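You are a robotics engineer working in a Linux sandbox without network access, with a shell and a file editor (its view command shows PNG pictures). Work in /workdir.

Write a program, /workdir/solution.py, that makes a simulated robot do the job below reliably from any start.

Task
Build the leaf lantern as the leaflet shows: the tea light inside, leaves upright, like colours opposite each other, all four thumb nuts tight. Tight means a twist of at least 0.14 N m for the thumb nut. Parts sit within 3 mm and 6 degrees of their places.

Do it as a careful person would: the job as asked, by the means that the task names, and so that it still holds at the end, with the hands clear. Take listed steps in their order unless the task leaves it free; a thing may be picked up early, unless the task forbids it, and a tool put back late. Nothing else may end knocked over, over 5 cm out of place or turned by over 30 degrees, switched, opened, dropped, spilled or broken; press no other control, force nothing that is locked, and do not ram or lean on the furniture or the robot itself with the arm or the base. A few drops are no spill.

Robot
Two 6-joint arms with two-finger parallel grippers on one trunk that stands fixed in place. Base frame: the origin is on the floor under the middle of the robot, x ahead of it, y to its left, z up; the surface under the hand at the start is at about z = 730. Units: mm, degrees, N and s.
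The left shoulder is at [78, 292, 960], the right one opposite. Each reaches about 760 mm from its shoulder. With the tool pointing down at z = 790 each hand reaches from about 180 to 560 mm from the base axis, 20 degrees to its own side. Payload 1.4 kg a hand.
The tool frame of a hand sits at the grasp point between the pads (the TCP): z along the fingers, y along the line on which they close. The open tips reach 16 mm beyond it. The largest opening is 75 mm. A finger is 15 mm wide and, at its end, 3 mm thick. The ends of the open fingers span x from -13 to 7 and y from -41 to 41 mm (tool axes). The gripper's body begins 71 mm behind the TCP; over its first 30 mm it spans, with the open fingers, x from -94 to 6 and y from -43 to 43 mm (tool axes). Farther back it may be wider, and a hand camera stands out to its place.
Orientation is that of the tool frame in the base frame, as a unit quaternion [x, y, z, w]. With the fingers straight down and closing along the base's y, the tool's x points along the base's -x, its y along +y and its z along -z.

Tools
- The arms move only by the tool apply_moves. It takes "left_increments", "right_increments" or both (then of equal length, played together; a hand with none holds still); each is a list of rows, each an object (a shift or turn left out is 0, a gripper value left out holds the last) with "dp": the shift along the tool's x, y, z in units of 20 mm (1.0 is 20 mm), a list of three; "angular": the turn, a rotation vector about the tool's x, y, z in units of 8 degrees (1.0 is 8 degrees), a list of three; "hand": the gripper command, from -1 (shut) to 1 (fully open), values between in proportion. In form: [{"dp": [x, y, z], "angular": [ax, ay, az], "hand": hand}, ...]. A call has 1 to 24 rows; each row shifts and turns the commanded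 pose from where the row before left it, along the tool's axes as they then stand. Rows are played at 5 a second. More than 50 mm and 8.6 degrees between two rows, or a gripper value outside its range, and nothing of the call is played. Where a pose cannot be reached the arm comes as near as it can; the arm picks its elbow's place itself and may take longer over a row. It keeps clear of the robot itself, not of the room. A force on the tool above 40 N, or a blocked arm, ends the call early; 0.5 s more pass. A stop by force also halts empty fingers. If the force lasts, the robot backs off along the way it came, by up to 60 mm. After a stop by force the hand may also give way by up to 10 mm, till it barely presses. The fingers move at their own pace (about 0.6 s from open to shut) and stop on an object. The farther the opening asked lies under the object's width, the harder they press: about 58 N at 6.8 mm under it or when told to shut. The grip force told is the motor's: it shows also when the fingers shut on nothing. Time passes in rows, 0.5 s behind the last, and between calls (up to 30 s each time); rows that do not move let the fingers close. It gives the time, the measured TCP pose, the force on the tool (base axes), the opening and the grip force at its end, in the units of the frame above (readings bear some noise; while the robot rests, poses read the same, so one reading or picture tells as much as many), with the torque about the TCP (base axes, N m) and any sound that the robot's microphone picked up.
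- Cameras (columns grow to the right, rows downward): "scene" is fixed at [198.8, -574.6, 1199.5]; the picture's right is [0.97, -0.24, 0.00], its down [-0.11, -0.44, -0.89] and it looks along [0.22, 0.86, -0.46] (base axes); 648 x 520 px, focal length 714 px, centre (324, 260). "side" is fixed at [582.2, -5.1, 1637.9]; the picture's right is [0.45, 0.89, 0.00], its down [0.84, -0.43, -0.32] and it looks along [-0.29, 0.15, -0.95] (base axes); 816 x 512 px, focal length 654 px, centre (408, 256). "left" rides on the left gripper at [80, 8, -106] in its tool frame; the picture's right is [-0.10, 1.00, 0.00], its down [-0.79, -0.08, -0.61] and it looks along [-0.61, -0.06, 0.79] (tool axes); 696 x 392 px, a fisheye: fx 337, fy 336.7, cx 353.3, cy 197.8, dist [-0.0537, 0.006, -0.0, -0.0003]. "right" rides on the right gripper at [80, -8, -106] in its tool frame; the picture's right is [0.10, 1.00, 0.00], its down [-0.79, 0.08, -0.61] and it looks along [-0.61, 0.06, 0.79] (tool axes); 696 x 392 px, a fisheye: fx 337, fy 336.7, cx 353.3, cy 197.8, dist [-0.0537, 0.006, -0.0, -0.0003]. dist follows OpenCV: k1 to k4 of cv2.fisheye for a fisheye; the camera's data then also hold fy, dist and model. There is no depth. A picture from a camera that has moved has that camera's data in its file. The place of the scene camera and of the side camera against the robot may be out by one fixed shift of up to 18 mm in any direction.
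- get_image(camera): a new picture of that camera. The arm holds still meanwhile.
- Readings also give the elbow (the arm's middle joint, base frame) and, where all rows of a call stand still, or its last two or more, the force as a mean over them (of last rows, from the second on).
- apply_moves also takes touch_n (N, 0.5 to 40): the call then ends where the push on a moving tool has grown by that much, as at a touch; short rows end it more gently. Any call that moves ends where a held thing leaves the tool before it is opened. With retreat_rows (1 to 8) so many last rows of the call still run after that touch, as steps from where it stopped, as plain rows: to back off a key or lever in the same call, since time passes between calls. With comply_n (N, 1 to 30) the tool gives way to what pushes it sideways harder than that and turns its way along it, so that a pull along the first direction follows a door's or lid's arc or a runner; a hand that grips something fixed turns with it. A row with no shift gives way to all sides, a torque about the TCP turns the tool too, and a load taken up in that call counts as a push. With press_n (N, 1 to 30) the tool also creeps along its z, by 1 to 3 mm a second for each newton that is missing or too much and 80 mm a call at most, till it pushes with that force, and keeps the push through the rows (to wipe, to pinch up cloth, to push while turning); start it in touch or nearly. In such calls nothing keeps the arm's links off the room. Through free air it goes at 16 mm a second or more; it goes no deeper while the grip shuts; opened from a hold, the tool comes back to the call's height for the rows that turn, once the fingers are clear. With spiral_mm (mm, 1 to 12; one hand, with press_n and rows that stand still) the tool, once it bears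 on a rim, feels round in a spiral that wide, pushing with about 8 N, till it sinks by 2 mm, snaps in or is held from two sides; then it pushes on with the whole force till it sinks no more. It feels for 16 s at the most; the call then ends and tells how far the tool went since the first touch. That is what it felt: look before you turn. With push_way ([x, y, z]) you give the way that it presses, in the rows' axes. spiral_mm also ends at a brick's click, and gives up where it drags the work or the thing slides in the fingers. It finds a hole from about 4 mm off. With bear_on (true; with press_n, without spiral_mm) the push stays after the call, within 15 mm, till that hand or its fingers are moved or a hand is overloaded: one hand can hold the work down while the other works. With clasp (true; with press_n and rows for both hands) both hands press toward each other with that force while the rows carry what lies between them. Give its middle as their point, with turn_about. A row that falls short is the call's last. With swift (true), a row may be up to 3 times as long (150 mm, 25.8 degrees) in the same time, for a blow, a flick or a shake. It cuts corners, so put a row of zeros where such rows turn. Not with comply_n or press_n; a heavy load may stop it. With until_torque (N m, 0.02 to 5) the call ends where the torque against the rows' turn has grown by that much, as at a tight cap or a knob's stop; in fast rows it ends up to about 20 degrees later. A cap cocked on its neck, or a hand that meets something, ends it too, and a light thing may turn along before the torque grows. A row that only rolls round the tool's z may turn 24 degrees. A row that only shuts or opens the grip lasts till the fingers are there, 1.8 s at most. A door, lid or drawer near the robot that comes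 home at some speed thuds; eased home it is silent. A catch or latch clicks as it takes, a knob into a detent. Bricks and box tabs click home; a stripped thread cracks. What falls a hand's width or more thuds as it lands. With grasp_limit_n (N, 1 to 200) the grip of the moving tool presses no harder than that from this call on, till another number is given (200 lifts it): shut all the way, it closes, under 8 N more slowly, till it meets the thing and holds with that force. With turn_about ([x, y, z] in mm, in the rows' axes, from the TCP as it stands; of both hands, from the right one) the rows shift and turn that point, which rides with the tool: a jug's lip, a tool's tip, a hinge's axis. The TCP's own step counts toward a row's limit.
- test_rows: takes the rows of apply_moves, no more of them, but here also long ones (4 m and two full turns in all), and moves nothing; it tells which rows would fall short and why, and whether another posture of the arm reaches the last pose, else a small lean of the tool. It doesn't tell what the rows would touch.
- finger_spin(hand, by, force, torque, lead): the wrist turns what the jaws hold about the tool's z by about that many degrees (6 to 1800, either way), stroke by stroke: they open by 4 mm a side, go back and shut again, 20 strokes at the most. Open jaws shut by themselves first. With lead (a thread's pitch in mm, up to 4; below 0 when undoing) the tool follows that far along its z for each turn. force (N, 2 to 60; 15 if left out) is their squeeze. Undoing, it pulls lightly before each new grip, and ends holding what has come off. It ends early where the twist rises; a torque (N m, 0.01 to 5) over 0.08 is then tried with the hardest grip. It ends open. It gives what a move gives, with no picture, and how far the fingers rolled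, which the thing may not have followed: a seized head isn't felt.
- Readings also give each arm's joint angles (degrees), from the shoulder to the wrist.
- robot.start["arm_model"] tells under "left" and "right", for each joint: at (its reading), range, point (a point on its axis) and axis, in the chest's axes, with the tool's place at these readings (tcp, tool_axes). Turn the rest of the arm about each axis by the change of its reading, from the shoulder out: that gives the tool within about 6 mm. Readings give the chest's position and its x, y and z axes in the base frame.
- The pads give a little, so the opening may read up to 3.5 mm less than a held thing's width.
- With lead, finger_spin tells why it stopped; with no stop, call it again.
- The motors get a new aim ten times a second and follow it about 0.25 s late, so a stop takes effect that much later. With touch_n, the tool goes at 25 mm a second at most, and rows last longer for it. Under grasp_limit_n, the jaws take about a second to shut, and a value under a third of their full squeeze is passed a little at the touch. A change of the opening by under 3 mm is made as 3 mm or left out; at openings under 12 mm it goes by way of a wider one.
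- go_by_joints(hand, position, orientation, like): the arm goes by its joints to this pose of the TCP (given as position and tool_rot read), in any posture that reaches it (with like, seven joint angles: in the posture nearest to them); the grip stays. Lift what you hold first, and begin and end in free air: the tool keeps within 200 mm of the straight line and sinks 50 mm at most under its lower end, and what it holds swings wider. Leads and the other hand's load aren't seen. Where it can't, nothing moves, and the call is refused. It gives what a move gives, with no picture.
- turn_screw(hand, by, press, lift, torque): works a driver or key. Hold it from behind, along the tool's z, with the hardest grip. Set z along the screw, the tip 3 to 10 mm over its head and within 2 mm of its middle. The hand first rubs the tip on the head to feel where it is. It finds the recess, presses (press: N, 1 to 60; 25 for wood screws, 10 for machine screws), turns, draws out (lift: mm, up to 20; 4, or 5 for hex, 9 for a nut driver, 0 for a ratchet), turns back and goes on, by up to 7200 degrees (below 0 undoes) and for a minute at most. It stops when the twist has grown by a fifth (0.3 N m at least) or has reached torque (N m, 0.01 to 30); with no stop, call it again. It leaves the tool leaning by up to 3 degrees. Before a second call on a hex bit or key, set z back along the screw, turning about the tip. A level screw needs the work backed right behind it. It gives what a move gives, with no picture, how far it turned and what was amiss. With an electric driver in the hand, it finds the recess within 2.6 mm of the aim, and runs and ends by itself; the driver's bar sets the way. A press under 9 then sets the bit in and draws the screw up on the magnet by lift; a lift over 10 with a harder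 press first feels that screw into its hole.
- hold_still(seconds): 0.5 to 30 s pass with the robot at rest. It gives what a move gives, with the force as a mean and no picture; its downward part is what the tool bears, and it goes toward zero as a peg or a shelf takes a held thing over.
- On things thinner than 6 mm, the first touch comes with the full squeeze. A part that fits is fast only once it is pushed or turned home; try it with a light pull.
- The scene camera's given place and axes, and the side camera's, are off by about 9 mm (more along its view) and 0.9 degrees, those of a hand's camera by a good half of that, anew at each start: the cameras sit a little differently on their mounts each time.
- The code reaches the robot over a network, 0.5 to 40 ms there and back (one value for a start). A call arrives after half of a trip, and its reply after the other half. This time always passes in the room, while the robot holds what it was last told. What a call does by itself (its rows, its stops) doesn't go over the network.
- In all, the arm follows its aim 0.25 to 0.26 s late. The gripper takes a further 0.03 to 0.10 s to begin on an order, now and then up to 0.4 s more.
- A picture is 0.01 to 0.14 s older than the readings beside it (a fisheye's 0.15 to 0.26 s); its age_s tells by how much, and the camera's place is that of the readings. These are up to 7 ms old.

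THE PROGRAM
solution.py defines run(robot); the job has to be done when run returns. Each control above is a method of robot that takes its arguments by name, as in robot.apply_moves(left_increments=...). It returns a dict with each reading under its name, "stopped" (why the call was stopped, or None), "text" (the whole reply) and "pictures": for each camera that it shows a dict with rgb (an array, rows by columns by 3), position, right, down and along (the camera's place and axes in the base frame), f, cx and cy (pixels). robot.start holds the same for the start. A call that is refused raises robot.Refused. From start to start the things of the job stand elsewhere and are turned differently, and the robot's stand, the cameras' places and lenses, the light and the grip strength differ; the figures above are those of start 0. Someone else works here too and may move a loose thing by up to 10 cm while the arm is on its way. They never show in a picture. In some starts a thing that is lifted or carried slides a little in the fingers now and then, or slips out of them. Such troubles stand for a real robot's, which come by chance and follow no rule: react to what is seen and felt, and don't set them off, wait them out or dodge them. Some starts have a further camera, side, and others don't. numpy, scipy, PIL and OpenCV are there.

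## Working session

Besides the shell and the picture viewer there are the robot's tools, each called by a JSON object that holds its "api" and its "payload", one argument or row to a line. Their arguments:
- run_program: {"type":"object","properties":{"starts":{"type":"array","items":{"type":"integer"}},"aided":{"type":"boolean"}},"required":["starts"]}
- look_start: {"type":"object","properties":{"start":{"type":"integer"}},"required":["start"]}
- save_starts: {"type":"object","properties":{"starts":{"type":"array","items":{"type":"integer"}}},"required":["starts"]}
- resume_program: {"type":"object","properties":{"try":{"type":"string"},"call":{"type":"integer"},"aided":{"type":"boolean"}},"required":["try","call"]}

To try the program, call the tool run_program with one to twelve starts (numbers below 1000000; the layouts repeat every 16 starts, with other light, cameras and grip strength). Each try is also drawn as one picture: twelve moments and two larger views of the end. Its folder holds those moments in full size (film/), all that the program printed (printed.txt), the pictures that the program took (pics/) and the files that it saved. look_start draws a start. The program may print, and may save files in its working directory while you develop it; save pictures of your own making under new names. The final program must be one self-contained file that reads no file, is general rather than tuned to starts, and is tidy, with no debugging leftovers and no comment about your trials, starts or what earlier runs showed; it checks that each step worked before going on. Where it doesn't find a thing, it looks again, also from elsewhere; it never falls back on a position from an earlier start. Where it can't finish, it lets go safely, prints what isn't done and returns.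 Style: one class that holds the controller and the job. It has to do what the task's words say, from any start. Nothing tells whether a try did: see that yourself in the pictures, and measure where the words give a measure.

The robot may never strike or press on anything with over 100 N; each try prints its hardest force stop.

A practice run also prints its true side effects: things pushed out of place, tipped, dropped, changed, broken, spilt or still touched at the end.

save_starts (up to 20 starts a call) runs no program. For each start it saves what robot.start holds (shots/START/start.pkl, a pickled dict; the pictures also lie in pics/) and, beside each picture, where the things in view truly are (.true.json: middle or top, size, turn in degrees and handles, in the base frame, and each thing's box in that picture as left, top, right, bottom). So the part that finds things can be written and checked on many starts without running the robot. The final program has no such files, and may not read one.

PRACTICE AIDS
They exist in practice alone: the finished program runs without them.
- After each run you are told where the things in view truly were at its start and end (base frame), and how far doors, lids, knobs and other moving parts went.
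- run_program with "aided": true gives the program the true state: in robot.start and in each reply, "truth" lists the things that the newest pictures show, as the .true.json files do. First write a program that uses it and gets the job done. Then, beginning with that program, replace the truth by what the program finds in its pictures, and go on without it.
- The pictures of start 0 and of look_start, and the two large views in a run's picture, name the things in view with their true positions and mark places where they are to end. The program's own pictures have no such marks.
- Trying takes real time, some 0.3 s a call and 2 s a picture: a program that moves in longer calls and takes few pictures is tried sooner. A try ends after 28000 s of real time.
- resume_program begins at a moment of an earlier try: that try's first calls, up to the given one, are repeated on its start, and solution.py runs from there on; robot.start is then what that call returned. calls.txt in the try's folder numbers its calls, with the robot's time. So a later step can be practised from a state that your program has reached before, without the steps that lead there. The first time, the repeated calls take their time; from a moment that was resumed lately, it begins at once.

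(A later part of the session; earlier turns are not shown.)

```bash
cd /workdir; cat src/c_class* src/d_vision*
```

```text
# An arm is off by: fixed offsets of its joints, their play and sag at the present posture, the
# place of the robot against the board, and the place of the fingers on the wrist.
ARM_DOUBT = np.array([0.3, 0.5, 0.5, 2.5, 2.0, 3.0, 0.12, 0.04, 0.07, 0.13, 0.13, 0.1,
                      25, 25, 4, 0.5, 0.7, 4, 0.8, 0.8, 0.8, 0.2, 0.2, 0.2])
PLAY_RANGE = np.array([0.5, 25, 25, 25, 25, 25])     # joint travel over which the play is forgotten
LOOK_DOUBT = np.array([0.2, 0.2, 0.2, 0.04, 0.04, 0.04])
IN_GRIP = np.array([0.6, 0.3, 0.6, 0.4, 1.5, 0.6])   # how a thing can move between the pads
SEATED = np.array([0.4, 0.4, 0.4, 0.3, 0.3, 0.8])    # how a part can move in its seat
ON_ROD = np.array([0.25, 0.25, 0.4, 0.05, 0.05, 0.01])  # how a nut can move on its rod
FLAT = np.array([1.0, 1.0, 0.02, 0.01, 0.01, 1.0])   # how a thing that lies flat can move
TIPPED = np.array([1.0, 1.0, 0.3, 0.3, 0.3, 1.0])    # and one that lies across an edge
PROPPED = np.array([1.0, 1.0, 1.0, 1.5, 1.5, 1.5])   # and one that leans on something
FULL_SQUEEZE, PINCH = 200, 26               # in N
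NUT_SQUEEZE = 50                            # under this, the fingers slip on a nut before its thread is harmed
TIGHT = 0.27                                # twist for the nuts in N m, with a margin for the friction in the joints
FREE_TURNS = 5.5                            # turns that a nut surely runs before it meets the roof
TRIES = 8

# Poses of the left hand, as position, heading and tilt in the robot's frame; the right one mirrors them.
REST = ((290, 420, 970), 0, 0)
VANTAGES = (((400, 280, 940), 0, 5), ((420, 100, 940), 0, 10), ((350, 30, 940), 5, 8), ((310, 150, 950), -10, 12),
            ((260, 150, 950), -90, -10), ((440, 180, 940), -75, 10), ((420, 360, 950), -80, 0),
            ((270, 330, 950), -90, -10), ((250, 20, 945), -80, 0), ((340, 110, 930), -35, 20), ((300, 150, 950), 70, 0), ((300, 330, 950), 0, -5))


def mirrored(hand, position, yaw, tilt):
    return pointing(np.multiply(position, [1, SIDE[hand], 1]), SIDE[hand] * yaw, tilt)


def lying(parent, local, slack, rest=None):
    """How a part lies: on what, in which pose, how freely, and about which pose it stays if it does."""
    return {"parent": parent, "local": local, "slack": slack, "rest": rest}


def seated(seat):
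    return lying(seat.parent, seat.frame, ON_ROD) if seat.sweep else lying(seat.parent, seat.frame, SEATED, seat.frame)


class LanternBuilder:
    """The controller of both arms, and the job."""

    class Trouble(Exception):
        """A step did not work."""

    def __init__(self, robot):
        self.robot, self.reply = robot, robot.start
        self.parts, self.arms, self.missing = {}, {}, {}
        self.site, self.red, self.handled = pose(MAT), set(), None
        self.twists, self.turned, self.barred = {name: [] for name in NUTS}, dict.fromkeys(NUTS, 0.0), []
        for hand in HANDS:
            reading = self.reading(hand)
            self.arms[hand] = SimpleNamespace(
                aim=reading, angles=joints_of(hand, reading)[0], opening=None, offsets=np.zeros(6), play=np.zeros(6),
                stand=np.eye(4), tool=np.eye(4), spread=np.diag(ARM_DOUBT ** 2), mount=None, load=None, held_width=0.0, release=0.0,
                watching=False)
            self.add(hand, None, reading)
        self.note(robot.start)

    # ------------------------------------------------------------------------ where the hands truly are

    def reading(self, hand):
        return pose(self.reply[hand + "_position"], Rotation.from_quat(self.reply[hand + "_tool_rot"]).as_matrix())

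    def width(self, hand):
        return self.reply[hand + "_grip_width"]

    def true_pose(self, hand, reading, change=np.zeros(24)):
        """Where the tool is, over the board, when it reads like this."""
        arm = self.arms[hand]
        angles = joints_of(hand, reading)[0]
        bent = inverse(tool_of(hand, angles)) @ tool_of(hand, angles + arm.offsets + arm.play + change[:6] + change[6:12])
        return nudged(np.eye(4), change[12:18]) @ arm.stand @ reading @ bent @ nudged(arm.tool, change[18:])

    def reading_for(self, hand, goal, rounds=3):
        reading = inverse(self.arms[hand].stand) @ goal
        for _ in range(rounds):
            reading = reading @ inverse(self.true_pose(hand, reading)) @ goal
        return reading

    def sensitivity(self, hand):
        reading = self.reading(hand)
        here = self.true_pose(hand, reading)
        return np.array([twist_between(here, self.true_pose(hand, reading, 0.01 * change)) for change in np.eye(24)]).T / 0.01

    def expected(self, hand):
        effect = self.sensitivity(hand)
        return self.true_pose(hand, self.reading(hand)), effect @ self.arms[hand].spread @ effect.T + np.diag(LOOK_DOUBT ** 2)

    def learn(self, hand, mean, spread):
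        """Kalman update of the arm's errors with the pose that a look has given the hand."""
        arm, seen = self.arms[hand], self.parts[hand]
        gain = arm.spread @ self.sensitivity(hand).T @ np.linalg.inv(spread)
        change = gain @ twist_between(mean, seen.local)
        arm.spread = arm.spread - gain @ (spread - seen.spread) @ gain.T
        arm.offsets, arm.play = arm.offsets + change[:6], arm.play + change[6:12]
        arm.stand, arm.tool = nudged(np.eye(4), change[12:18]) @ arm.stand, nudged(arm.tool, change[18:])

    def note(self, reply):
        """Takes in the readings of a reply."""
        self.reply = reply
        for hand, arm in self.arms.items():
            angles = joints_of(hand, self.reading(hand))[0]
            kept = np.ones(24)
            kept[6:12] = np.exp(-np.maximum(np.abs(angles - arm.angles) - 0.05, 0) / PLAY_RANGE)
            arm.angles, arm.play = angles, arm.play * kept[6:12]
            arm.spread = arm.spread * np.outer(kept, kept) + np.diag((1 - kept ** 2) * ARM_DOUBT ** 2)
            self.parts[hand].local = self.true_pose(hand, self.reading(hand))
            if arm.opening is None or abs(arm.opening - self.width(hand)) > 0.4:
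                arm.opening = self.width(hand)
                self.parts[hand].form = gripper_shape(arm.opening)

    # ------------------------------------------------------------------------ moving

    def run_rows(self, hand, aims, opening=None, rest=1, pace=35.0, swing=8.0, **options):
        """Leads the commanded pose through these poses."""
        arm = self.arms[hand]
        steps, last = [], arm.aim
        for aim in aims:
            twist = twist_between(last, aim)
            count = int(max(length(twist[:3]) / pace, length(twist[3:]) / swing)) + 1
            steps += [between(last, aim, (k + 1) / count) for k in range(count)]
            last = aim
        steps += [last] * rest
        while steps:
            batch, steps = steps[:24], steps[24:]
            twists = [twist_between(a, b) for a, b in zip([arm.aim] + batch, batch)]
            rows = [{"dp": (twist[:3] / 20).round(6).tolist(), "angular": (twist[3:] / 8).round(6).tolist()} for twist in twists]
            if opening is not None:
                rows[0]["hand"] = float(np.clip(opening / 37.5 - 1, -1, 1))
            self.note(self.robot.apply_moves(**{hand + "_increments": rows}, **options))
            fell_short = any("out of reach" in key for key in self.reply)
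            arm.aim = self.reading(hand) if fell_short or self.reply["stopped"] else batch[-1]
            self.check_load(hand)
            if fell_short and aims or self.reply["stopped"]:
                self.bar(hand, self.true_pose(hand, last), f"did not get there: {self.reply['stopped'] or 'out of reach'}")

    def bar(self, hand, goal, reason):
        """Gives up on a pose; later plans keep away from it."""
        self.barred.append((hand, goal))
        raise self.Trouble(f"the {hand} hand {reason}")

    def check_load(self, hand):
        name = self.arms[hand].load
        if name and (self.width(hand) < self.arms[hand].held_width - 1.4 or "left the tool" in (self.reply["stopped"] or "")):
            self.arms[hand].load = None
            self.lose(name, "slipped out of the fingers")

    def go(self, hand, goal, **options):
        self.run_rows(hand, [self.reading_for(hand, goal)], **options)

    def set_opening(self, hand, opening, **options):
        self.run_rows(hand, [], opening, **options)

    def correct(self, hand, goal, gain=1.0, **options):
        """A short move from where the hand truly is, which keeps the lead of the command over the tool."""
        here = self.where(hand)
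        if length((goal - here)[:2, 3]) > 65:
            self.bar(hand, goal, "is far from its work")
        step = inverse(self.reading_for(hand, here)) @ self.reading_for(hand, between(here, goal, gain))
        self.run_rows(hand, [self.arms[hand].aim @ step], **options)

    # ------------------------------------------------------------------------ keeping clear

    def skyline(self, margin, without=(), floor=TABLE, extra=()):
        """Height of what stands around, grown sideways by the margin, as a function of points."""
        bodies = [np.c_[rectangle(*BOARD), np.zeros(4)], np.c_[rectangle(95, 95, *MAT[:2]), np.ones(4)], *extra]
        for name, part in self.parts.items():
            if not set(self.chain(name)) & {*HANDS, *without}:
                bodies += [place(self.where(name), body.points) for body in part.form.solids]
        heights, corner = np.full((901, 1301), TABLE, np.float32), np.array([500, 650])
        for points in sorted(bodies, key=lambda points: points[:, 2].max()):
            cv2.fillConvexPoly(heights, cv2.convexHull((16 * (points[:, :2] + corner)[:, ::-1]).astype(np.int32)), points[:, 2].max(), shift=4)
        heights = np.maximum(cv2.dilate(heights, cv2.getStructuringElement(cv2.MORPH_ELLIPSE, (2 * margin + 1,) * 2)), floor)

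        def height(points):
            cells = np.clip((points[..., :2] + corner + 0.5).astype(int), 0, [900, 1300])
            return heights[cells[..., 0], cells[..., 1]]
        return height

    def bulk(self, hand, opening):
        """Points all over the hand and its load, in the tool frame."""
        loads = [place(inverse(self.where(hand)) @ self.where(name), part.kind.skin)
                 for name, part in self.parts.items() if hand in list(self.chain(name))[1:]]
        return np.vstack([gripper_skin(round(opening)), *loads])

    @staticmethod
    def headroom(bulk, goals, skyline):
        return min((points[:, 2] - skyline(points)).min() for points in (place(goal, bulk) for goal in goals))

    def reach(self, hand, goals):
        """About how many mm the hardest of these poses lies within the arm's reach."""
        return min(joints_of(hand, self.reading_for(hand, goal, 1))[1] for goal in goals)

    def clear_height(self, hand, goal, opening, *without):
        """How far above this pose the hand is well clear of everything, or else at the end of its reach."""
        skyline = self.skyline(10, without, floor=28)
        bulk = with_motor(self.bulk(hand, opening), joints_of(hand, self.reading_for(hand, goal, 1))[0][5])
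        for height in range(0, 160, 5):
            if self.headroom(bulk, [shifted(goal, height * Z)], skyline) > 10 or self.reach(hand, [shifted(goal, (height + 5) * Z)]) < 3:
                break
        return height

    def gaps(self, hand, goals, others, openings=(75, 75)):
        """Distances between the arms, with this hand at each of the goals and the other one at each of the others."""
        mine = np.array([self.balls(hand, goal, openings[0]) for goal in goals])[:, None, :, None]
        theirs = np.array([self.balls(OTHER[hand], goal, openings[1]) for goal in others])[:, None]
        return np.array([(length(balls[..., :3] - theirs[..., :3]) - balls[..., 3] - theirs[..., 3]).min((1, 2)) for balls in mine])

    def balls(self, hand, goal, opening):
        balls = arm_balls(hand, self.reading_for(hand, goal, 1), opening)
        balls[:, :3] = place(self.arms[hand].stand, balls[:, :3])
        return np.vstack([balls, np.r_[place(goal, 25 * Z), 85]]) if self.arms[hand].load else balls

    def park(self, hand):
        rest = mirrored(hand, *REST)
        if length(twist_between(rest, self.arms[hand].aim)) > 20:
            self.travel(hand, self.true_pose(hand, rest), clearance=-np.inf)

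    def crowded(self, hand, goals, opening, clearance):
        return self.gaps(hand, goals, [self.where(OTHER[hand])], (opening, self.width(OTHER[hand]))).min() < clearance

    def make_room(self, hand, goals, opening=75):
        if self.crowded(hand, goals, opening, 28):
            self.park(OTHER[hand])

    def travel(self, hand, goal, opening=None, clearance=28):
        """Takes the hand from one pose in free air to another, on an arc over whatever is in between.

        The other hand gives way first, if it would be passed with less than that clearance."""
        if length(twist_between(goal, self.where(hand))) < 12 and (opening is None or abs(opening - self.width(hand)) < 2):
            return
        aim, self.arms[hand].watching = self.reading_for(hand, goal), False
        start, end = joints_of(hand, self.arms[hand].aim)[0], joints_of(hand, aim)[0]
        span = self.width(hand) if opening is None else opening
        bulk, tight, wide = self.bulk(hand, span), self.skyline(1), self.skyline(10, floor=28)
        best = (np.inf, None)
        for rise, angles in arcs(hand, start, end):
            if rise >= best[0]:
                break
            rolls, path = angles[:, 5], [tool_of(hand, step) for step in angles]
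            poses = [self.true_pose(hand, step) for step in path]
            points = np.array([place(step, with_motor(bulk, roll)) for step, roll in zip(poses, rolls)])
            cost = rise + 2 * np.clip(12 - (points[..., 2] - wide(points)).min(1), 0, 25).sum()
            if cost < best[0] and (points[..., 2] > tight(points)).all() and not any(meets_robot(step, span) for step in path[2:]):
                crowded = self.crowded(hand, poses[3::2], span, clearance)
                best = min(best, (cost + 60 * crowded, path, crowded), key=lambda option: option[0])
        if best[1] is None:
            self.bar(hand, goal, "finds no free way")
        if best[2]:
            self.park(OTHER[hand])
        aims, last = [], self.arms[hand].aim
        for step, following in zip(best[1], best[1][1:]):
            twist = twist_between(last, following)
            if length(twist[:3]) > 30 or length(twist[3:]) > 7.5:
                aims.append(step)
                last = step
        self.run_rows(hand, aims + [aim], opening)
        if length(twist_between(aim, self.reading(hand))[:3]) > 7:
            self.arms[hand].aim = self.reading(hand)
            if self.reply[hand + "_force"][2] > 9:
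                self.bar(hand, goal, "has come down on something")

    # ------------------------------------------------------------------------ seeing

    def add(self, name, form, local, parent=None, slack=None):
        self.parts[name] = SimpleNamespace(kind=KINDS.get(name.rstrip("0123")), form=form, local=local, parent=parent, rest=None, slack=slack,
                                           spread=np.zeros((6, 6)), support=0.0, marks=0.0, haunts=[], lost_at=local[:3, 3])

    def chain(self, name):
        while name:
            yield name
            name = self.parts[name].parent

    def family(self, name):
        """The part and all that moves with it."""
        return [other for other in self.parts if name in self.chain(other)]

    def where(self, name):
        frame = np.eye(4)
        for link in self.chain(name):
            frame = self.parts[link].local @ frame
        return frame

    def attach(self, name, parent):
        """From now on the part moves with that parent."""
        part = self.parts[name]
        part.local, part.parent = inverse(self.where(parent)) @ self.where(name), parent

    def eye(self, view):
        return self.where(view.hand) @ self.arms[view.hand].mount if view.hand else view.eye

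    def silhouette(self, view, names, margin):
        """The pixels that these parts cover, with a margin."""
        covered = np.zeros(view.inside.shape, np.uint8)
        for name in names:
            for body in self.parts[name].form.solids:
                points = place(inverse(self.eye(view)) @ self.where(name), body.points)
                points = (points[:, None, None] + np.linspace(0, 1, 5)[:, None] * (points[:, None] - points[:, None, None])).reshape(-1, 3)
                points = points[points[:, 2] > 0.3 * length(points)]
                if len(points) > 2:
                    cv2.fillConvexPoly(covered, cv2.convexHull(project(view.lens, points).astype(np.int32)), 1)
        return cv2.dilate(covered, np.ones((2 * margin + 1,) * 2)) > 0

    def freeze(self, view):
        """Keeps a view good for later, when its hand has moved on."""
        view.inside = (cv2.erode(view.inside.astype(np.uint8), np.ones((7, 7))) > 0) & ~self.silhouette(view, HANDS, 3)
        view.eye, view.hand = self.eye(view), None
        return view

    @staticmethod
    def develop(hand, picture):
        rgb = picture["rgb"].astype(np.float32)
        rows, columns = np.indices(rgb.shape[:2])
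        inside = np.hypot(columns - picture["cx"], rows - picture["cy"]) < 0.99 * picture["f"]
        inside[:3], inside[-3:], inside[:, :3], inside[:, -3:] = False, False, False, False
        return SimpleNamespace(hand=hand, lens=picture, rgb=rgb, inside=inside)

    def in_sight(self, view, points, through=None):
        """Pixels of the points, and which of them the picture shows, if it could see through that part."""
        eye = self.eye(view)
        pixels = project(view.lens, place(inverse(eye), points))
        height, width = view.inside.shape
        cells = np.clip(pixels.round().astype(int), 0, [width - 1, height - 1])
        shown = view.inside[cells[:, 1], cells[:, 0]]
        for name, part in self.parts.items():
            if name in HANDS and not view.hand or name == through:
                continue
            frame = inverse(self.where(name))
            rest = np.nonzero(shown)[0]
            local, origin = place(frame, points[rest]), place(frame, eye[:3, 3])
            blocked = hidden(part.form, origin, local, -0.4)
            if name in HANDS:
                near = length(local) < 40
                blocked |= ~near & hidden(part.form, origin, local, 1.5)
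            shown[rest[blocked]] = False
        return pixels, shown

    def dark_behind(self, view, points):
        """Which of the points are seen against a black thing."""
        eye, result = self.eye(view)[:3, 3], np.zeros(len(points), bool)
        for name, part in self.parts.items():
            if part.form.dark and name not in PANES and (view.hand or name not in HANDS):
                frame = inverse(self.where(name))
                result |= hidden(part.form, place(frame, eye), place(frame, points + 300 * unit(points - eye)), -0.4)
        return result

    def match(self, view, names, reach):
        """Pairs the samples on the outlines of these parts with edges found within reach pixels."""
        eye = self.eye(view)
        rows, owners = [], []
        for name in names:
            frame, form = self.where(name), self.parts[name].form
            points, tangents, outward, dark = outline(form, place(inverse(frame), eye[:3, 3]))
            rows.append(np.hstack([points, place(frame, points), tangents @ frame[:3, :3].T, outward @ frame[:3, :3].T, dark[:, None]]))
            owners += [name] * len(points)
        rows, owners = np.vstack(rows), np.array(owners)
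        pixels, shown = self.in_sight(view, rows[:, 3:6])
        local, points, tangents, outward, dark = np.split(rows[shown], [3, 6, 9, 12], 1)
        pixels, owners, dark = pixels[shown], owners[shown], dark[:, 0] > 0
        if not len(pixels):
            return None
        along, outside = (project(view.lens, place(inverse(eye), points + 0.2 * way)) - pixels for way in (tangents, outward))
        density = np.minimum(length(along) / 0.2, 1.0)
        along = unit(along)
        across = along[:, ::-1] * [1, -1]
        across[(across * outside).sum(1) < 0] *= -1
        crease = length(outward) == 0
        crease[dark] |= self.dark_behind(view, points[dark] + 1.2 * unit(outward[dark])) & (length(outward[dark]) > 0.01)

        # A crease close beside another edge would be mistaken for it.
        a, b = cKDTree(pixels).query_pairs(max(3.5, min(reach, 6)), output_type="ndarray").T
        beside = (np.abs((along[a] * along[b]).sum(1)) > 0.9) & (np.abs(((pixels[a] - pixels[b]) * across[a]).sum(1)) > 0.6)
        crowded = np.zeros(len(pixels), bool)
        crowded[a[beside]] = crowded[b[beside]] = True

        steps = np.arange(-reach - 1.25, reach + 1.3, 0.5)
        profile = 0
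        for slide in (-0.8, 0, 0.8):
            spots = (pixels[:, None] + steps[:, None] * across[:, None] + slide * along[:, None]).astype(np.float32)
            profile = profile + cv2.remap(view.rgb, spots, None, cv2.INTER_CUBIC, borderMode=cv2.BORDER_REPLICATE) / 3
        light = (np.maximum(profile, 0) / 255) ** 2.2
        change = profile[:, 3:] - profile[:, :-3]
        slope, contrast = length(light[:, 3:] - light[:, :-3]), length(change)[:, 1:-1]
        offsets = (steps[3:] + steps[:-3])[1:-1] / 2
        peak = (slope[:, 1:-1] >= slope[:, :-2]) & (slope[:, 1:-1] > slope[:, 2:])
        brighter = np.maximum(change[..., 0], change[..., 0] - change[..., 2])[:, 1:-1] > 0
        peak &= np.where((dark & ~crease)[:, None], brighter | (contrast < 15), True)
        peak &= np.where((dark & crease)[:, None], contrast < 60, True)
        score = peak * np.sqrt(contrast) * np.exp(-0.5 * (offsets / reach) ** 2)
        index, best = np.arange(len(pixels)), score.argmax(1)
        low, top, high = (slope[index, best + k] for k in range(3))
        offset = offsets[best] + 0.25 * (low - high) / np.minimum(low - 2 * top + high, -1e-9)
        strength = np.where(score.max(1) > 0, contrast[index, best], 0)
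        usable = ~(crease & crowded)
        weight = usable * (strength > 5) * density * np.minimum(strength / 20, 1) ** 2
        return SimpleNamespace(view=view, owners=owners, local=local, across=across, weight=weight, telling=usable * density * ~crease,
                               pixels=pixels + np.clip(offset, -reach - 1, reach + 1)[:, None] * across)

    def misfit(self, marks, free):
        """Distances from the outlines to their edges, in pixels, and how they change with the free poses."""
        eye = self.eye(marks.view)
        points = np.zeros_like(marks.local)
        links = {}
        for name in set(marks.owners):
            own = marks.owners == name
            points[own] = place(self.where(name), marks.local[own])
            for link in self.chain(name):
                links[link] = links.get(link, 0) + own
        links[marks.view.hand] = links.get(marks.view.hand, 0) - np.ones(len(points))
        pixels = project(marks.view.lens, place(inverse(eye), points + np.vstack([np.zeros(3), 0.01 * np.eye(3)])[:, None]))
        errors = ((pixels - marks.pixels) * marks.across).sum(-1)
        gradient = (errors[1:] - errors[0]).T / 0.01
        jacobian = np.zeros((len(points), len(free), 6))
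        for slot, name in enumerate(free):
            if name in links:
                frame = self.where(name)
                pull = gradient @ frame[:3, :3] * links[name][:, None]
                jacobian[:, slot] = np.hstack([pull, np.radians(np.cross(place(inverse(frame), points), pull))])
        return errors[0], jacobian.reshape(len(points), -1)

    def fit(self, views, priors, names, reaches):
        """Moves parts and hands until the outlines of the named parts lie on the edges in the pictures.

        priors gives, for each one that may move, its likeliest pose and the covariance of that."""
        stiffness = block_diag(*[np.linalg.inv(spread) for _, spread in priors.values()])
        for reach in reaches:
            found = [marks for marks in (self.match(view, names, reach) for view in views) if marks]
            tolerance = max(0.5, reach / 4)
            for _ in range(3):
                normal = stiffness.copy()
                pull = stiffness @ np.concatenate([twist_between(mean, self.parts[name].local) for name, (mean, _) in priors.items()])
                for marks in found:
                    errors, jacobian = self.misfit(marks, priors)
                    weight = marks.weight / (1 + (errors / tolerance) ** 2) ** 1.5 / (1.5 * tolerance) ** 2
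                    normal += jacobian.T @ (jacobian * weight[:, None])
                    pull += jacobian.T @ (weight * errors)
                for name, step in zip(priors, np.linalg.solve(normal, -pull).reshape(-1, 6)):
                    self.parts[name].local = nudged(self.parts[name].local, step)
        spread = np.linalg.inv(normal)
        for slot, name in enumerate(priors):
            self.parts[name].spread = spread[6 * slot:6 * slot + 6, 6 * slot:6 * slot + 6]
        agreed = [(marks, (np.abs(self.misfit(marks, priors)[0]) < 1.0) & (marks.weight > 0)) for marks in found]
        for name in names:
            part = self.parts[name]
            part.marks = sum((marks.telling * (marks.owners == name)).sum() for marks in found)
            part.support = sum((marks.telling * good * (marks.owners == name)).sum() for marks, good in agreed) / max(part.marks, 1e-9)
        return found

    def snap(self, hand):
        return self.develop(hand, self.robot.get_image(camera=hand)["pictures"][hand])

    def study(self, views, names, reaches=(6, 3, 2), slack=None):
        """Fits the hands and the named parts to the views, and teaches the arms' models what that shows."""
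        hands = [view.hand for view in views if view.hand]
        priors = {hand: self.expected(hand) for hand in hands}
        for name in names:
            part = self.parts[name]
            give = (slack or {}).get(name, part.slack)
            held = part.parent in HANDS
            if held and name in POSTS + PANES:
                part.local = inverse(centred(inverse(part.local), True))
            priors[name] = (part.local if part.rest is None else part.rest,
                            carried_spread(inverse(part.local) @ pose(PAD) if held else np.eye(4), give))
        found = self.fit(views, priors, ["board", *names], reaches)
        if self.parts["board"].support < 0.65 and self.follow_board(views, priors, names):
            priors.update({hand: self.expected(hand) for hand in hands})
            found = self.fit(views, priors, ["board", *names], reaches)
        if self.parts["board"].support > 0.55:
            for hand in hands:
                self.learn(hand, *priors[hand])
        return found

    def follow_board(self, views, priors, names):
        """The board lies loose on the table. Where it fits badly, sees whether it has slid, and returns whether so."""
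        board, before = self.parts["board"], self.parts["board"].support
        if board.marks < 40:
            return False
        kept = {name: copy(part) for name, part in self.parts.items()}
        self.note(self.reply)
        self.fit(views, {"board": (board.local, np.diag(np.square([8, 8, 0.3, 0.1, 0.1, 1.5])))}, ["board"], (24, 16, 10, 6, 3, 2))
        slide = inverse(upright([*board.local[:2, 3], 0], yaw_of(board.local)))
        slid = board.support > max(0.75, before + 0.2) and np.diag(board.spread)[:2].max() < 1
        for name, part in kept.items():
            vars(self.parts[name]).update(vars(part))
        if slid:
            for arm in self.arms.values():
                arm.stand = slide @ arm.stand
            self.parts["platform"].local = slide @ self.parts["platform"].local
            self.note(self.reply)
            for name in names:
                self.parts[name].local = priors[name][0]
        return slid

    def agreement(self, name):
        """Share of the outlines of a part and its family that lay on edges at the last fit, and how much of them was in sight."""
        parts = [self.parts[other] for other in self.family(name)]
        marks = sum(part.marks for part in parts)
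        return sum(part.support * part.marks for part in parts) / max(marks, 1e-9), marks

    def regain(self, views, name, guesses, margin=0.1, least=0.6):
        """Tries other poses for a part that fits badly. Returns whether one was clearly better."""
        part = self.parts[name]
        spread = carried_spread(inverse(part.local) @ pose(PAD) if part.parent in HANDS else np.eye(4), 3 * np.array(part.slack))
        share, marks = self.agreement(name)
        best, before, enough = (share + margin, part.local), part.local, max(20, 0.6 * marks)
        for guess in guesses:
            part.local = guess
            self.fit(views, {name: (guess, spread)}, self.family(name), (8, 4, 2))
            share, marks = self.agreement(name)
            if share > max(best[0], least) and marks > enough:
                best = (share, part.local)
        part.local = best[1]
        return part.local is not before
```

```bash
cd /workdir; cat src/e_find* src/f_survey*
```

```text
    # ------------------------------------------------------------------------ finding things

    def plan_view(self, view, frame, half_x, half_y, cell):
        """The picture laid onto the level plane of the frame, and where that plane can be seen."""
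        xs, ys = np.arange(-half_x, half_x + cell / 2, cell), np.arange(-half_y, half_y + cell / 2, cell)
        grid = np.stack(np.broadcast_arrays(xs[:, None], ys, 0.0), -1)
        pixels = project(view.lens, place(inverse(self.eye(view)) @ frame, grid)).astype(np.float32)
        seen = cv2.remap(view.inside.astype(np.uint8), pixels, None, cv2.INTER_NEAREST) > 0
        return SimpleNamespace(rgb=cv2.remap(view.rgb, pixels, None, cv2.INTER_LINEAR), inside=seen, pixels=pixels, grid=grid, cell=cell, frame=frame)

    @staticmethod
    def materials(view):
        """Where a view shows wood, the green mat, black, white or brass, judged against the wood."""
        red, green, blue = np.moveaxis(2.2 * np.log(cv2.GaussianBlur(view.rgb, (0, 0), 0.7) + 4), -1, 0)
        tones = np.stack([green, green - red, blue - green], -1)
        warm = view.inside & (tones[..., 1] < -0.2) & (view.rgb[..., 0] > 100)
        if warm.sum() < 50:
            warm = np.ones_like(warm)
        level, greener, bluer = np.moveaxis(tones - np.median(tones[warm], 0), -1, 0)
        kinds = {"wood": (level > -0.8) & (np.abs(greener) < 0.25) & (np.abs(bluer) < 0.5),
                 "mat": (level < -0.7) & (greener > 0.22) & (bluer < 0.45),
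                 "black": (level < -1.3) & (greener > 0.15) & (bluer >= 0.45) | (level < -2.4) & (bluer > 0.1),
                 "white": (level > -0.6) & (greener > 0.15) & (bluer > 0.25) | (level > 0.55) & (bluer > 0.1),
                 "brass": (bluer < -0.35) & (greener < 0.3)}
        return {kind: (found & view.inside).astype(np.float32) for kind, found in kinds.items()}

    @staticmethod
    def best_square(plan, layers, yaws):
        """The place and yaw at which square bands (map, from, to) are best filled, and how well."""
        reach = int(1.42 * max(outer for _, _, outer in layers) / plan.cell)
        offsets = np.stack(np.meshgrid(*[np.arange(-reach, reach + 1) * plan.cell] * 2, indexing="ij"), -1)
        best = (-1.0, None)
        for yaw in yaws:
            distance = np.abs(offsets @ turn(Z * yaw)[:2, :2]).max(-1)
            score = 1.0
            for layer, inner, outer in layers:
                band = ((distance >= inner) & (distance < outer)).astype(np.float32)
                filled, seen = (cv2.filter2D(image, -1, band / band.sum(), borderType=cv2.BORDER_CONSTANT)
                                for image in (layer, plan.inside.astype(np.float32)))
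                score = score * np.maximum(filled, 0) / (seen + 0.15) * 1.15
            cell = np.unravel_index(score.argmax(), score.shape)
            if score[cell] > best[0]:
                best = (score[cell], plan.frame @ upright(plan.grid[cell], yaw))
        return best

    def spot_board(self, view):
        """Score and pose of the board, as far as the pose of the view's hand is right."""
        plan = self.plan_view(self.freeze(copy(view)), self.arms[view.hand].stand @ upright([450, 0, BOARD_TOP]), 300, 400, 4)
        kinds = self.materials(plan)
        score, middle = self.best_square(plan, [(kinds["mat"] + kinds["black"], 0, 70), (kinds["mat"], 70, 93), (kinds["wood"], 100, 120)],
                                         range(-20, 21, 4))
        return score, middle @ pose(-MAT * [1, 1, 0])

    def edge_map(self, views, frame, half_x, half_y):
        """Edges that the views agree on in the level plane of the frame, as complex numbers of twice their direction."""
        total, weights = 0j, 0.3
        for view in views:
            plan = self.plan_view(view, frame, half_x, half_y, CELL)
            detail = np.minimum(np.minimum(*(length(np.gradient(plan.pixels, axis=axis)) for axis in (0, 1))), 1.5)
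            along_x, along_y = np.gradient(cv2.GaussianBlur(np.log(plan.rgb + 15), (0, 0), 0.8), axis=(0, 1))
            slope = along_x + 1j * along_y
            weight = plan.inside * detail ** 2
            total = total + weight * (slope ** 2).sum(-1) / ((np.abs(slope) ** 2).sum(-1) + 0.05 ** 2)
            weights = weights + weight
        return total / weights, plan.grid

    def candidates(self, views, stance, centre, half_x, half_y):
        """Scores and poses, best first, at which a part might stand upright within that area."""
        edges, grid = self.edge_map(views, pose([*centre[:2], stance.height]), half_x + stance.radius, half_y + stance.radius)
        size = int(stance.radius / CELL) + 2
        scores = []
        for yaw in stance.yaws:
            points, tangents = (stance.edges[:, k:k + 3] @ turn(Z * yaw).T for k in (0, 3))
            stencil = np.zeros((2 * size + 1,) * 2, complex)
            np.add.at(stencil, tuple((points[:, :2] / CELL + size).round().astype(int).T), -(tangents @ [1, 1j, 0]) ** 2 / len(points))
            scores.append(sum(cv2.filter2D(np.float32(share(edges)), -1, share(stencil), borderType=cv2.BORDER_CONSTANT) for share in (np.real, np.imag)))
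        score, yaw = np.max(scores, 0), np.array(stance.yaws)[np.argmax(scores, 0)]
        peaks = np.argwhere((score == cv2.dilate(score, np.ones((9, 9)))) & (score > 0.2))
        found = [(score[i, j], upright(grid[i, j] + [*centre[:2], 0], yaw[i, j])) for i, j in peaks]
        return sorted(found, key=lambda entry: -entry[0])

    def evidence(self, view, material):
        """For each pixel: 1 where it shows this material on no known thing of it, -1 where nothing of it can be, else 0."""
        shows = self.materials(view)[material] > 0
        known = [name for name in self.parts if name not in HANDS]
        alike = [name for name in known if (self.parts[name].kind or KINDS["base"]).material == material and name != "room"]
        return np.float32(shows & ~self.silhouette(view, alike, 2)) - (~shows & view.inside & ~self.silhouette(view, known, 0))

    def fallen(self, kind, views):
        """Poses, best first, in which a part that has fallen anyhow would show its colour where the views do."""
        chance, ground = np.random.default_rng(0), self.skyline(0)
        maps = [cv2.GaussianBlur(self.evidence(view, kind.material), (0, 0), 1.2) for view in views]
        body = kind.skin[::len(kind.skin) // 150 + 1] - kind.middle

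        def weight(points):
            total = 0
            for view, evidence in zip(views, maps):
                cells = np.clip(project(view.lens, place(inverse(view.eye), points)).round().astype(int), 0, np.array(evidence.shape[::-1]) - 1)
                total = total + np.minimum(*(factor * evidence[cells[..., 1], cells[..., 0]] for factor in (1, 2)))
            return total

        def rested(trials):
            """Places, rotations and scores for rows of x, y, yaw, lean and spin, each let down onto what stands there."""
            rotations = Rotation.from_euler("ZXZ", trials[:, 2:], degrees=True).as_matrix().transpose(0, 2, 1)
            places = trials[:, None, :3] * [1, 1, 0]
            points = places + (body - unit(body)) @ rotations
            places[:, 0, 2] = (ground(points) - (body @ rotations)[..., 2]).max(1)
            return places[:, 0], rotations.transpose(0, 2, 1), weight(places + (kind.paint - kind.middle) @ rotations).mean(1)

        cells = np.mgrid[-BOARD[0] - 40:BOARD[0] + 60:4, -BOARD[1] - 60:BOARD[1] + 60:4, TABLE + 2:160:4].reshape(3, -1).T
        cells = cells[cells[:, 2] > ground(cells)]
        odds = np.maximum(weight(cells) - 1.2, 0) ** 3
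        if not odds.any():
            return []
        count, free = 5000, not kind.small
        trials = np.c_[chance.choice(cells[:, :2], count, p=odds / odds.sum()), chance.uniform(0, 360, count), chance.choice(kind.leans, count), np.zeros(count)]
        trials[::2, 3:] += free * chance.uniform(-1, 1, (count // 2, 2)) * [70, 20]
        trials[:, :2] -= Rotation.from_euler("ZXZ", trials[:, 2:], degrees=True).apply(chance.choice(kind.paint - kind.middle, count))[:, :2]
        scores = rested(trials)[2]
        for kept, rounds, step in ((1500, 8, 8), (500, 16, 4), (200, 30, 2)):
            order = np.argsort(-scores)[:kept]
            trials, scores = trials[order], scores[order]
            for _ in range(rounds):
                others = trials + step * chance.normal(size=(kept, 5)) * (chance.random((kept, 5)) < 0.5) * [0.7, 0.7, 1, free, 2 * free]
                better = (found := rested(others)[2]) > scores
                trials[better], scores[better] = others[better], found[better]
        frames = []
        for middle, rotation, score in sorted(zip(*rested(trials)), key=lambda entry: -entry[2]):
            frame = pose(middle, rotation) @ pose(-kind.middle)
            ends = place(frame, kind.middle + [[0, 0, -25], [0, 0, 25]])
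            if score > 0.3 * scores.max() and all(length(ends - other).max() > 9 for other, _ in frames):
                frames.append((ends, frame))
        return [frame for _, frame in frames[:24]]

    def settle(self, kind, frame):
        """Pose and slack of a part found in this pose: laid flat, where it is nearly so and on level ground."""
        lean = min(kind.leans, key=lambda lean: abs(lean - lean_of(frame)))
        axis = np.cross(Z, frame[:3, 2]) if 0 < lean < 180 else frame[:3, 0]
        rotation = turn(Z * np.degrees(np.arctan2(axis[1], axis[0]))) @ turn(X * lean)
        flat = pose(place(frame, kind.middle), rotation) @ pose(-kind.middle)
        points = place(flat, kind.skin)
        heights = self.skyline(0)(points[points[:, 2] < points[:, 2].min() + 1])
        if abs(lean - lean_of(frame)) < 4 and np.ptp(heights) == 0 and abs(points[:, 2].min() - heights[0]) < 10:
            return lying(None, shifted(flat, (heights[0] - points[:, 2].min()) * Z), (FLAT.reshape(2, 3) @ np.abs(rotation)).ravel())
        return lying(None, frame, PROPPED)

    def locate(self, name, views, anyhow=True):
        """Looks for a missing part in these views: where it has been, upright on the table, and lying anyhow. Returns whether it is found."""
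        part, kind, taken = self.missing[name], self.missing[name].kind, self.skyline(2)
        frames = [frame for _, frame in self.candidates(views, kind.stance, [0, 0], *(BOARD + 25)) if taken(frame[:3, 3]) < 5] if kind.stance else []
        frames = frames[:4] + (self.fallen(kind, views) if anyhow else [])
        guesses = [(0.12, haunt) for haunt in part.haunts] + [(0, self.settle(kind, frame)) for frame in frames]
        shows, self.parts[name], best = [self.materials(view)[kind.material] for view in views], part, (0.45, None)
        for bonus, guess in guesses:
            vars(part).update(guess)
            doubt = carried_spread(pose(kind.middle), np.multiply(part.slack, [3, 3, 3, 6, 6, 6]))
            self.fit(views, {name: (part.local, doubt)}, [name], (6, 4, 3, 2, 2))
            sights = [self.in_sight(view, place(self.where(name), kind.paint), name) for view in views]
            colours = np.concatenate([image[tuple(pixels[shown].round().astype(int).T[::-1])] for image, (pixels, shown) in zip(shows, sights)])
            score = part.support * part.marks / (part.marks + 8) * min(1, colours.sum() / (0.7 * len(colours) + 5)) + bonus
            if score > best[0]:
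                best = (score, dict(guess, local=part.local, rest=part.local if part.slack is PROPPED else part.rest))
        if best[1] is None:
            del self.parts[name]
            return False
        vars(part).update(best[1])
        del self.missing[name]
        return True

    def lose(self, name, reason):
        """Notes that a part's place is no longer known."""
        part = self.parts[name]
        if part.parent not in HANDS:
            part.haunts = [lying(part.parent, part.local, part.slack, part.rest)]
        if name != "base":
            part.lost_at = place(self.where(name), part.kind.middle)
            self.missing[name] = self.parts.pop(name)
        else:
            self.attach(name, None)
        raise self.Trouble(f"the {part.kind.title} {reason}")

    def viewpoints(self, point):
        """Hands and poses to look from: first round about the point, then all over the table."""
        skylines, near = [self.skyline(margin, floor=40) for margin in (10, 15)], []
        for bearing in (180, 100, 260, 140, 220):
            way = turn(Z * bearing) @ X
            options = [(self.strain(hand, goal, 0, 75, skylines), hand, goal) for hand in HANDS for distance, tilt in ((70, 0), (120, 12), (190, 28))
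                       for goal in [pointing([*point[:2], 165] + distance * way, bearing + 180, tilt)]]
            cost, hand, goal = min(options, key=lambda option: option[0])
            if cost < np.inf:
                near.append((hand, goal))
        return near + [(hand, self.true_pose(hand, mirrored(hand, *vantage))) for hand in HANDS for vantage in VANTAGES]

    def view_from(self, hand, goal):
        self.travel(hand, goal, 75)
        view = self.snap(hand)
        self.study([view], ["base"], (10, 6, 3, 2))
        return self.freeze(view)

    def search(self, name):
        """Looks for a missing part from one place after another."""
        views = []
        for hand, goal in self.viewpoints(self.missing[name].lost_at):
            with suppress(self.Trouble):
                views.append(self.view_from(hand, goal))
                if len(views) % 4 == 0 and self.locate(name, views):
                    return
        raise self.Trouble(f"the {self.missing[name].kind.title} is nowhere to be seen")

    def redness(self, name, views):
        """How much redder than green the leaf on a pane looks."""
        points, total, weights = place(self.where(name), [[x, 0, z] for x in range(-18, 19, 3) for z in range(36, 76, 3)]), 0.0, 1e-9
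        for view in views:
            normal = self.where(name)[:3, 1]
            facing = unit(self.eye(view)[:3, 3] - points[0]) @ normal
            pixels, shown = self.in_sight(view, points + 2 * np.sign(facing) * normal)
            red, green, _ = view.rgb[tuple(pixels[shown].round().astype(int).T[::-1])].T
            total, weights = total + facing ** 2 * ((red - green) / (red + green + 20)).sum(), weights + facing ** 2 * shown.sum()
        return total / weights

    # ------------------------------------------------------------------------ getting to know the place

    def calibrate_camera(self, hand, views):
        """Finds how the camera sits on the hand from the fingers, the only thing that stays dark in all views."""
        view = self.develop(hand, dict(views[0].lens, rgb=np.max([view.rgb for view in views], 0)))
        self.arms[hand].mount = inverse(self.reading(hand)) @ camera_pose(views[-1].lens)
        parts, self.parts = self.parts, {}
        self.add(hand, shape([]), np.eye(4))
        self.add("fingers", shape([("edge", parts[hand].form.edges)], dark=True), np.eye(4), hand)
        self.fit([view], {"fingers": (np.eye(4), np.diag(np.square([3.5] * 3 + [0.35] * 3)))}, ["fingers"], (25, 16, 8, 4, 2))
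        fingers, self.parts = self.parts["fingers"], parts
        if fingers.support > 0.8:
            self.arms[hand].mount = inverse(fingers.local) @ self.arms[hand].mount
        return fingers.support > 0.8

    def lay_out(self, board):
        """Makes this pose of the board the origin of the job's frame."""
        for arm in self.arms.values():
            arm.stand = inverse(board) @ arm.stand
        self.note(self.reply)
        self.add("board", board_shape(), np.eye(4))
        self.add("room", room_shape(), np.eye(4))
        self.add("platform", platform_shape(), inverse(board))
        self.add("base", base_shape(), pose(MAT), slack=FLAT)
        for k in range(4):
            self.add(f"post{k}", post_shape(), pose([-50, 150 + 55 * k, 0]), slack=[0.5, 0.5, 0.05, 0.2, 0.2, 1.5])
            self.add(f"pane{k}", pane_shape(), nudged(RACK_SLOTS[k].frame, [0, 0, 0, -2, 0, 0]), slack=[1.5, 0.7, 0.05, 1.5, 0.05, 0.7])
            for name in (f"post{k}", f"pane{k}"):
                self.parts[name].rest = self.parts[name].local
        for name in ("roof", "dome", "light", *NUTS):
            self.add(name, KINDS[name.rstrip("0123")].form, np.eye(4))
            self.missing[name] = self.parts.pop(name)

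    def lock_on(self, view):
        """Fits a view whose pose is still rough. Returns whether the board fits."""
        hand, landmarks = view.hand, ["board", "base", *(f"post{k}" for k in range(4))]
        prior = self.expected(hand)
        best = (0.0, prior[0])
        for start in (prior[0], inverse(self.spot_board(view)[1]) @ prior[0]):
            for reaches in ((24, 16, 10, 6), ()):
                self.parts[hand].local = start
                if reaches:
                    self.fit([view], {hand: prior}, ["board"], reaches)
                self.fit([view], {hand: prior}, landmarks, (12, 8, 5, 3, 2))
                agreement = sum(self.parts[name].support * self.parts[name].marks for name in landmarks)
                if agreement > best[0] and self.parts["board"].support > 0.7:
                    best = (agreement, self.parts[hand].local)
        self.parts[hand].local = best[1]
        if best[0] > 60:
            self.fit([view], {hand: prior}, landmarks, (2,))
            self.learn(hand, *prior)
        return best[0] > 60

    def get_bearings(self, hand, shots):
        """Finds where the arm stands against the board from pairs of a reply and a view. Returns the views that fit."""
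        self.note(shots[-1][0])
        if not self.calibrate_camera(hand, [view for _, view in shots]):
            return []
        views = []
        if "board" not in self.parts:
            spotted = []
            for reply, view in shots:
                self.note(reply)
                spotted.append(self.spot_board(view))
            self.lay_out(max(spotted, key=lambda entry: entry[0])[1])
        for last in (False, True):
            self.arms[hand].spread = np.diag(ARM_DOUBT ** 2) / (9 if last else 1)
            for reply, view in shots:
                self.note(reply)
                if self.lock_on(view) and last:
                    views.append(self.freeze(copy(view)))
                    self.parts["platform"].local = self.arms[hand].stand
        return views

    def survey(self):
        """Calibrates both hands, and finds the board and all that lies on it."""
        shots = {hand: [] for hand in HANDS}
        for hand in HANDS:
            self.run_rows(hand, [mirrored(hand, *REST)], 75)
        for vantages in (VANTAGES[:7], VANTAGES[7:]):
            views = {}
            for hand in HANDS:
                for vantage in vantages:
                    self.run_rows(hand, [mirrored(hand, *vantage)])
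                    shots[hand].append((self.reply, self.snap(hand)))
                views[hand] = self.get_bearings(hand, shots[hand])
                self.run_rows(hand, [mirrored(hand, *REST)])
            if min(map(len, views.values())) >= 4:
                views = views["left"] + views["right"]
                if all([self.locate(name, views, False) for name in list(self.missing)]) or len(shots["left"]) == len(VANTAGES):
                    self.study(views, ["base", *POSTS, *PANES])
                    self.red = set(sorted(PANES, key=lambda name: self.redness(name, views))[2:])
                    return
        raise self.Trouble("the cameras on the hands do not find the work board")
```

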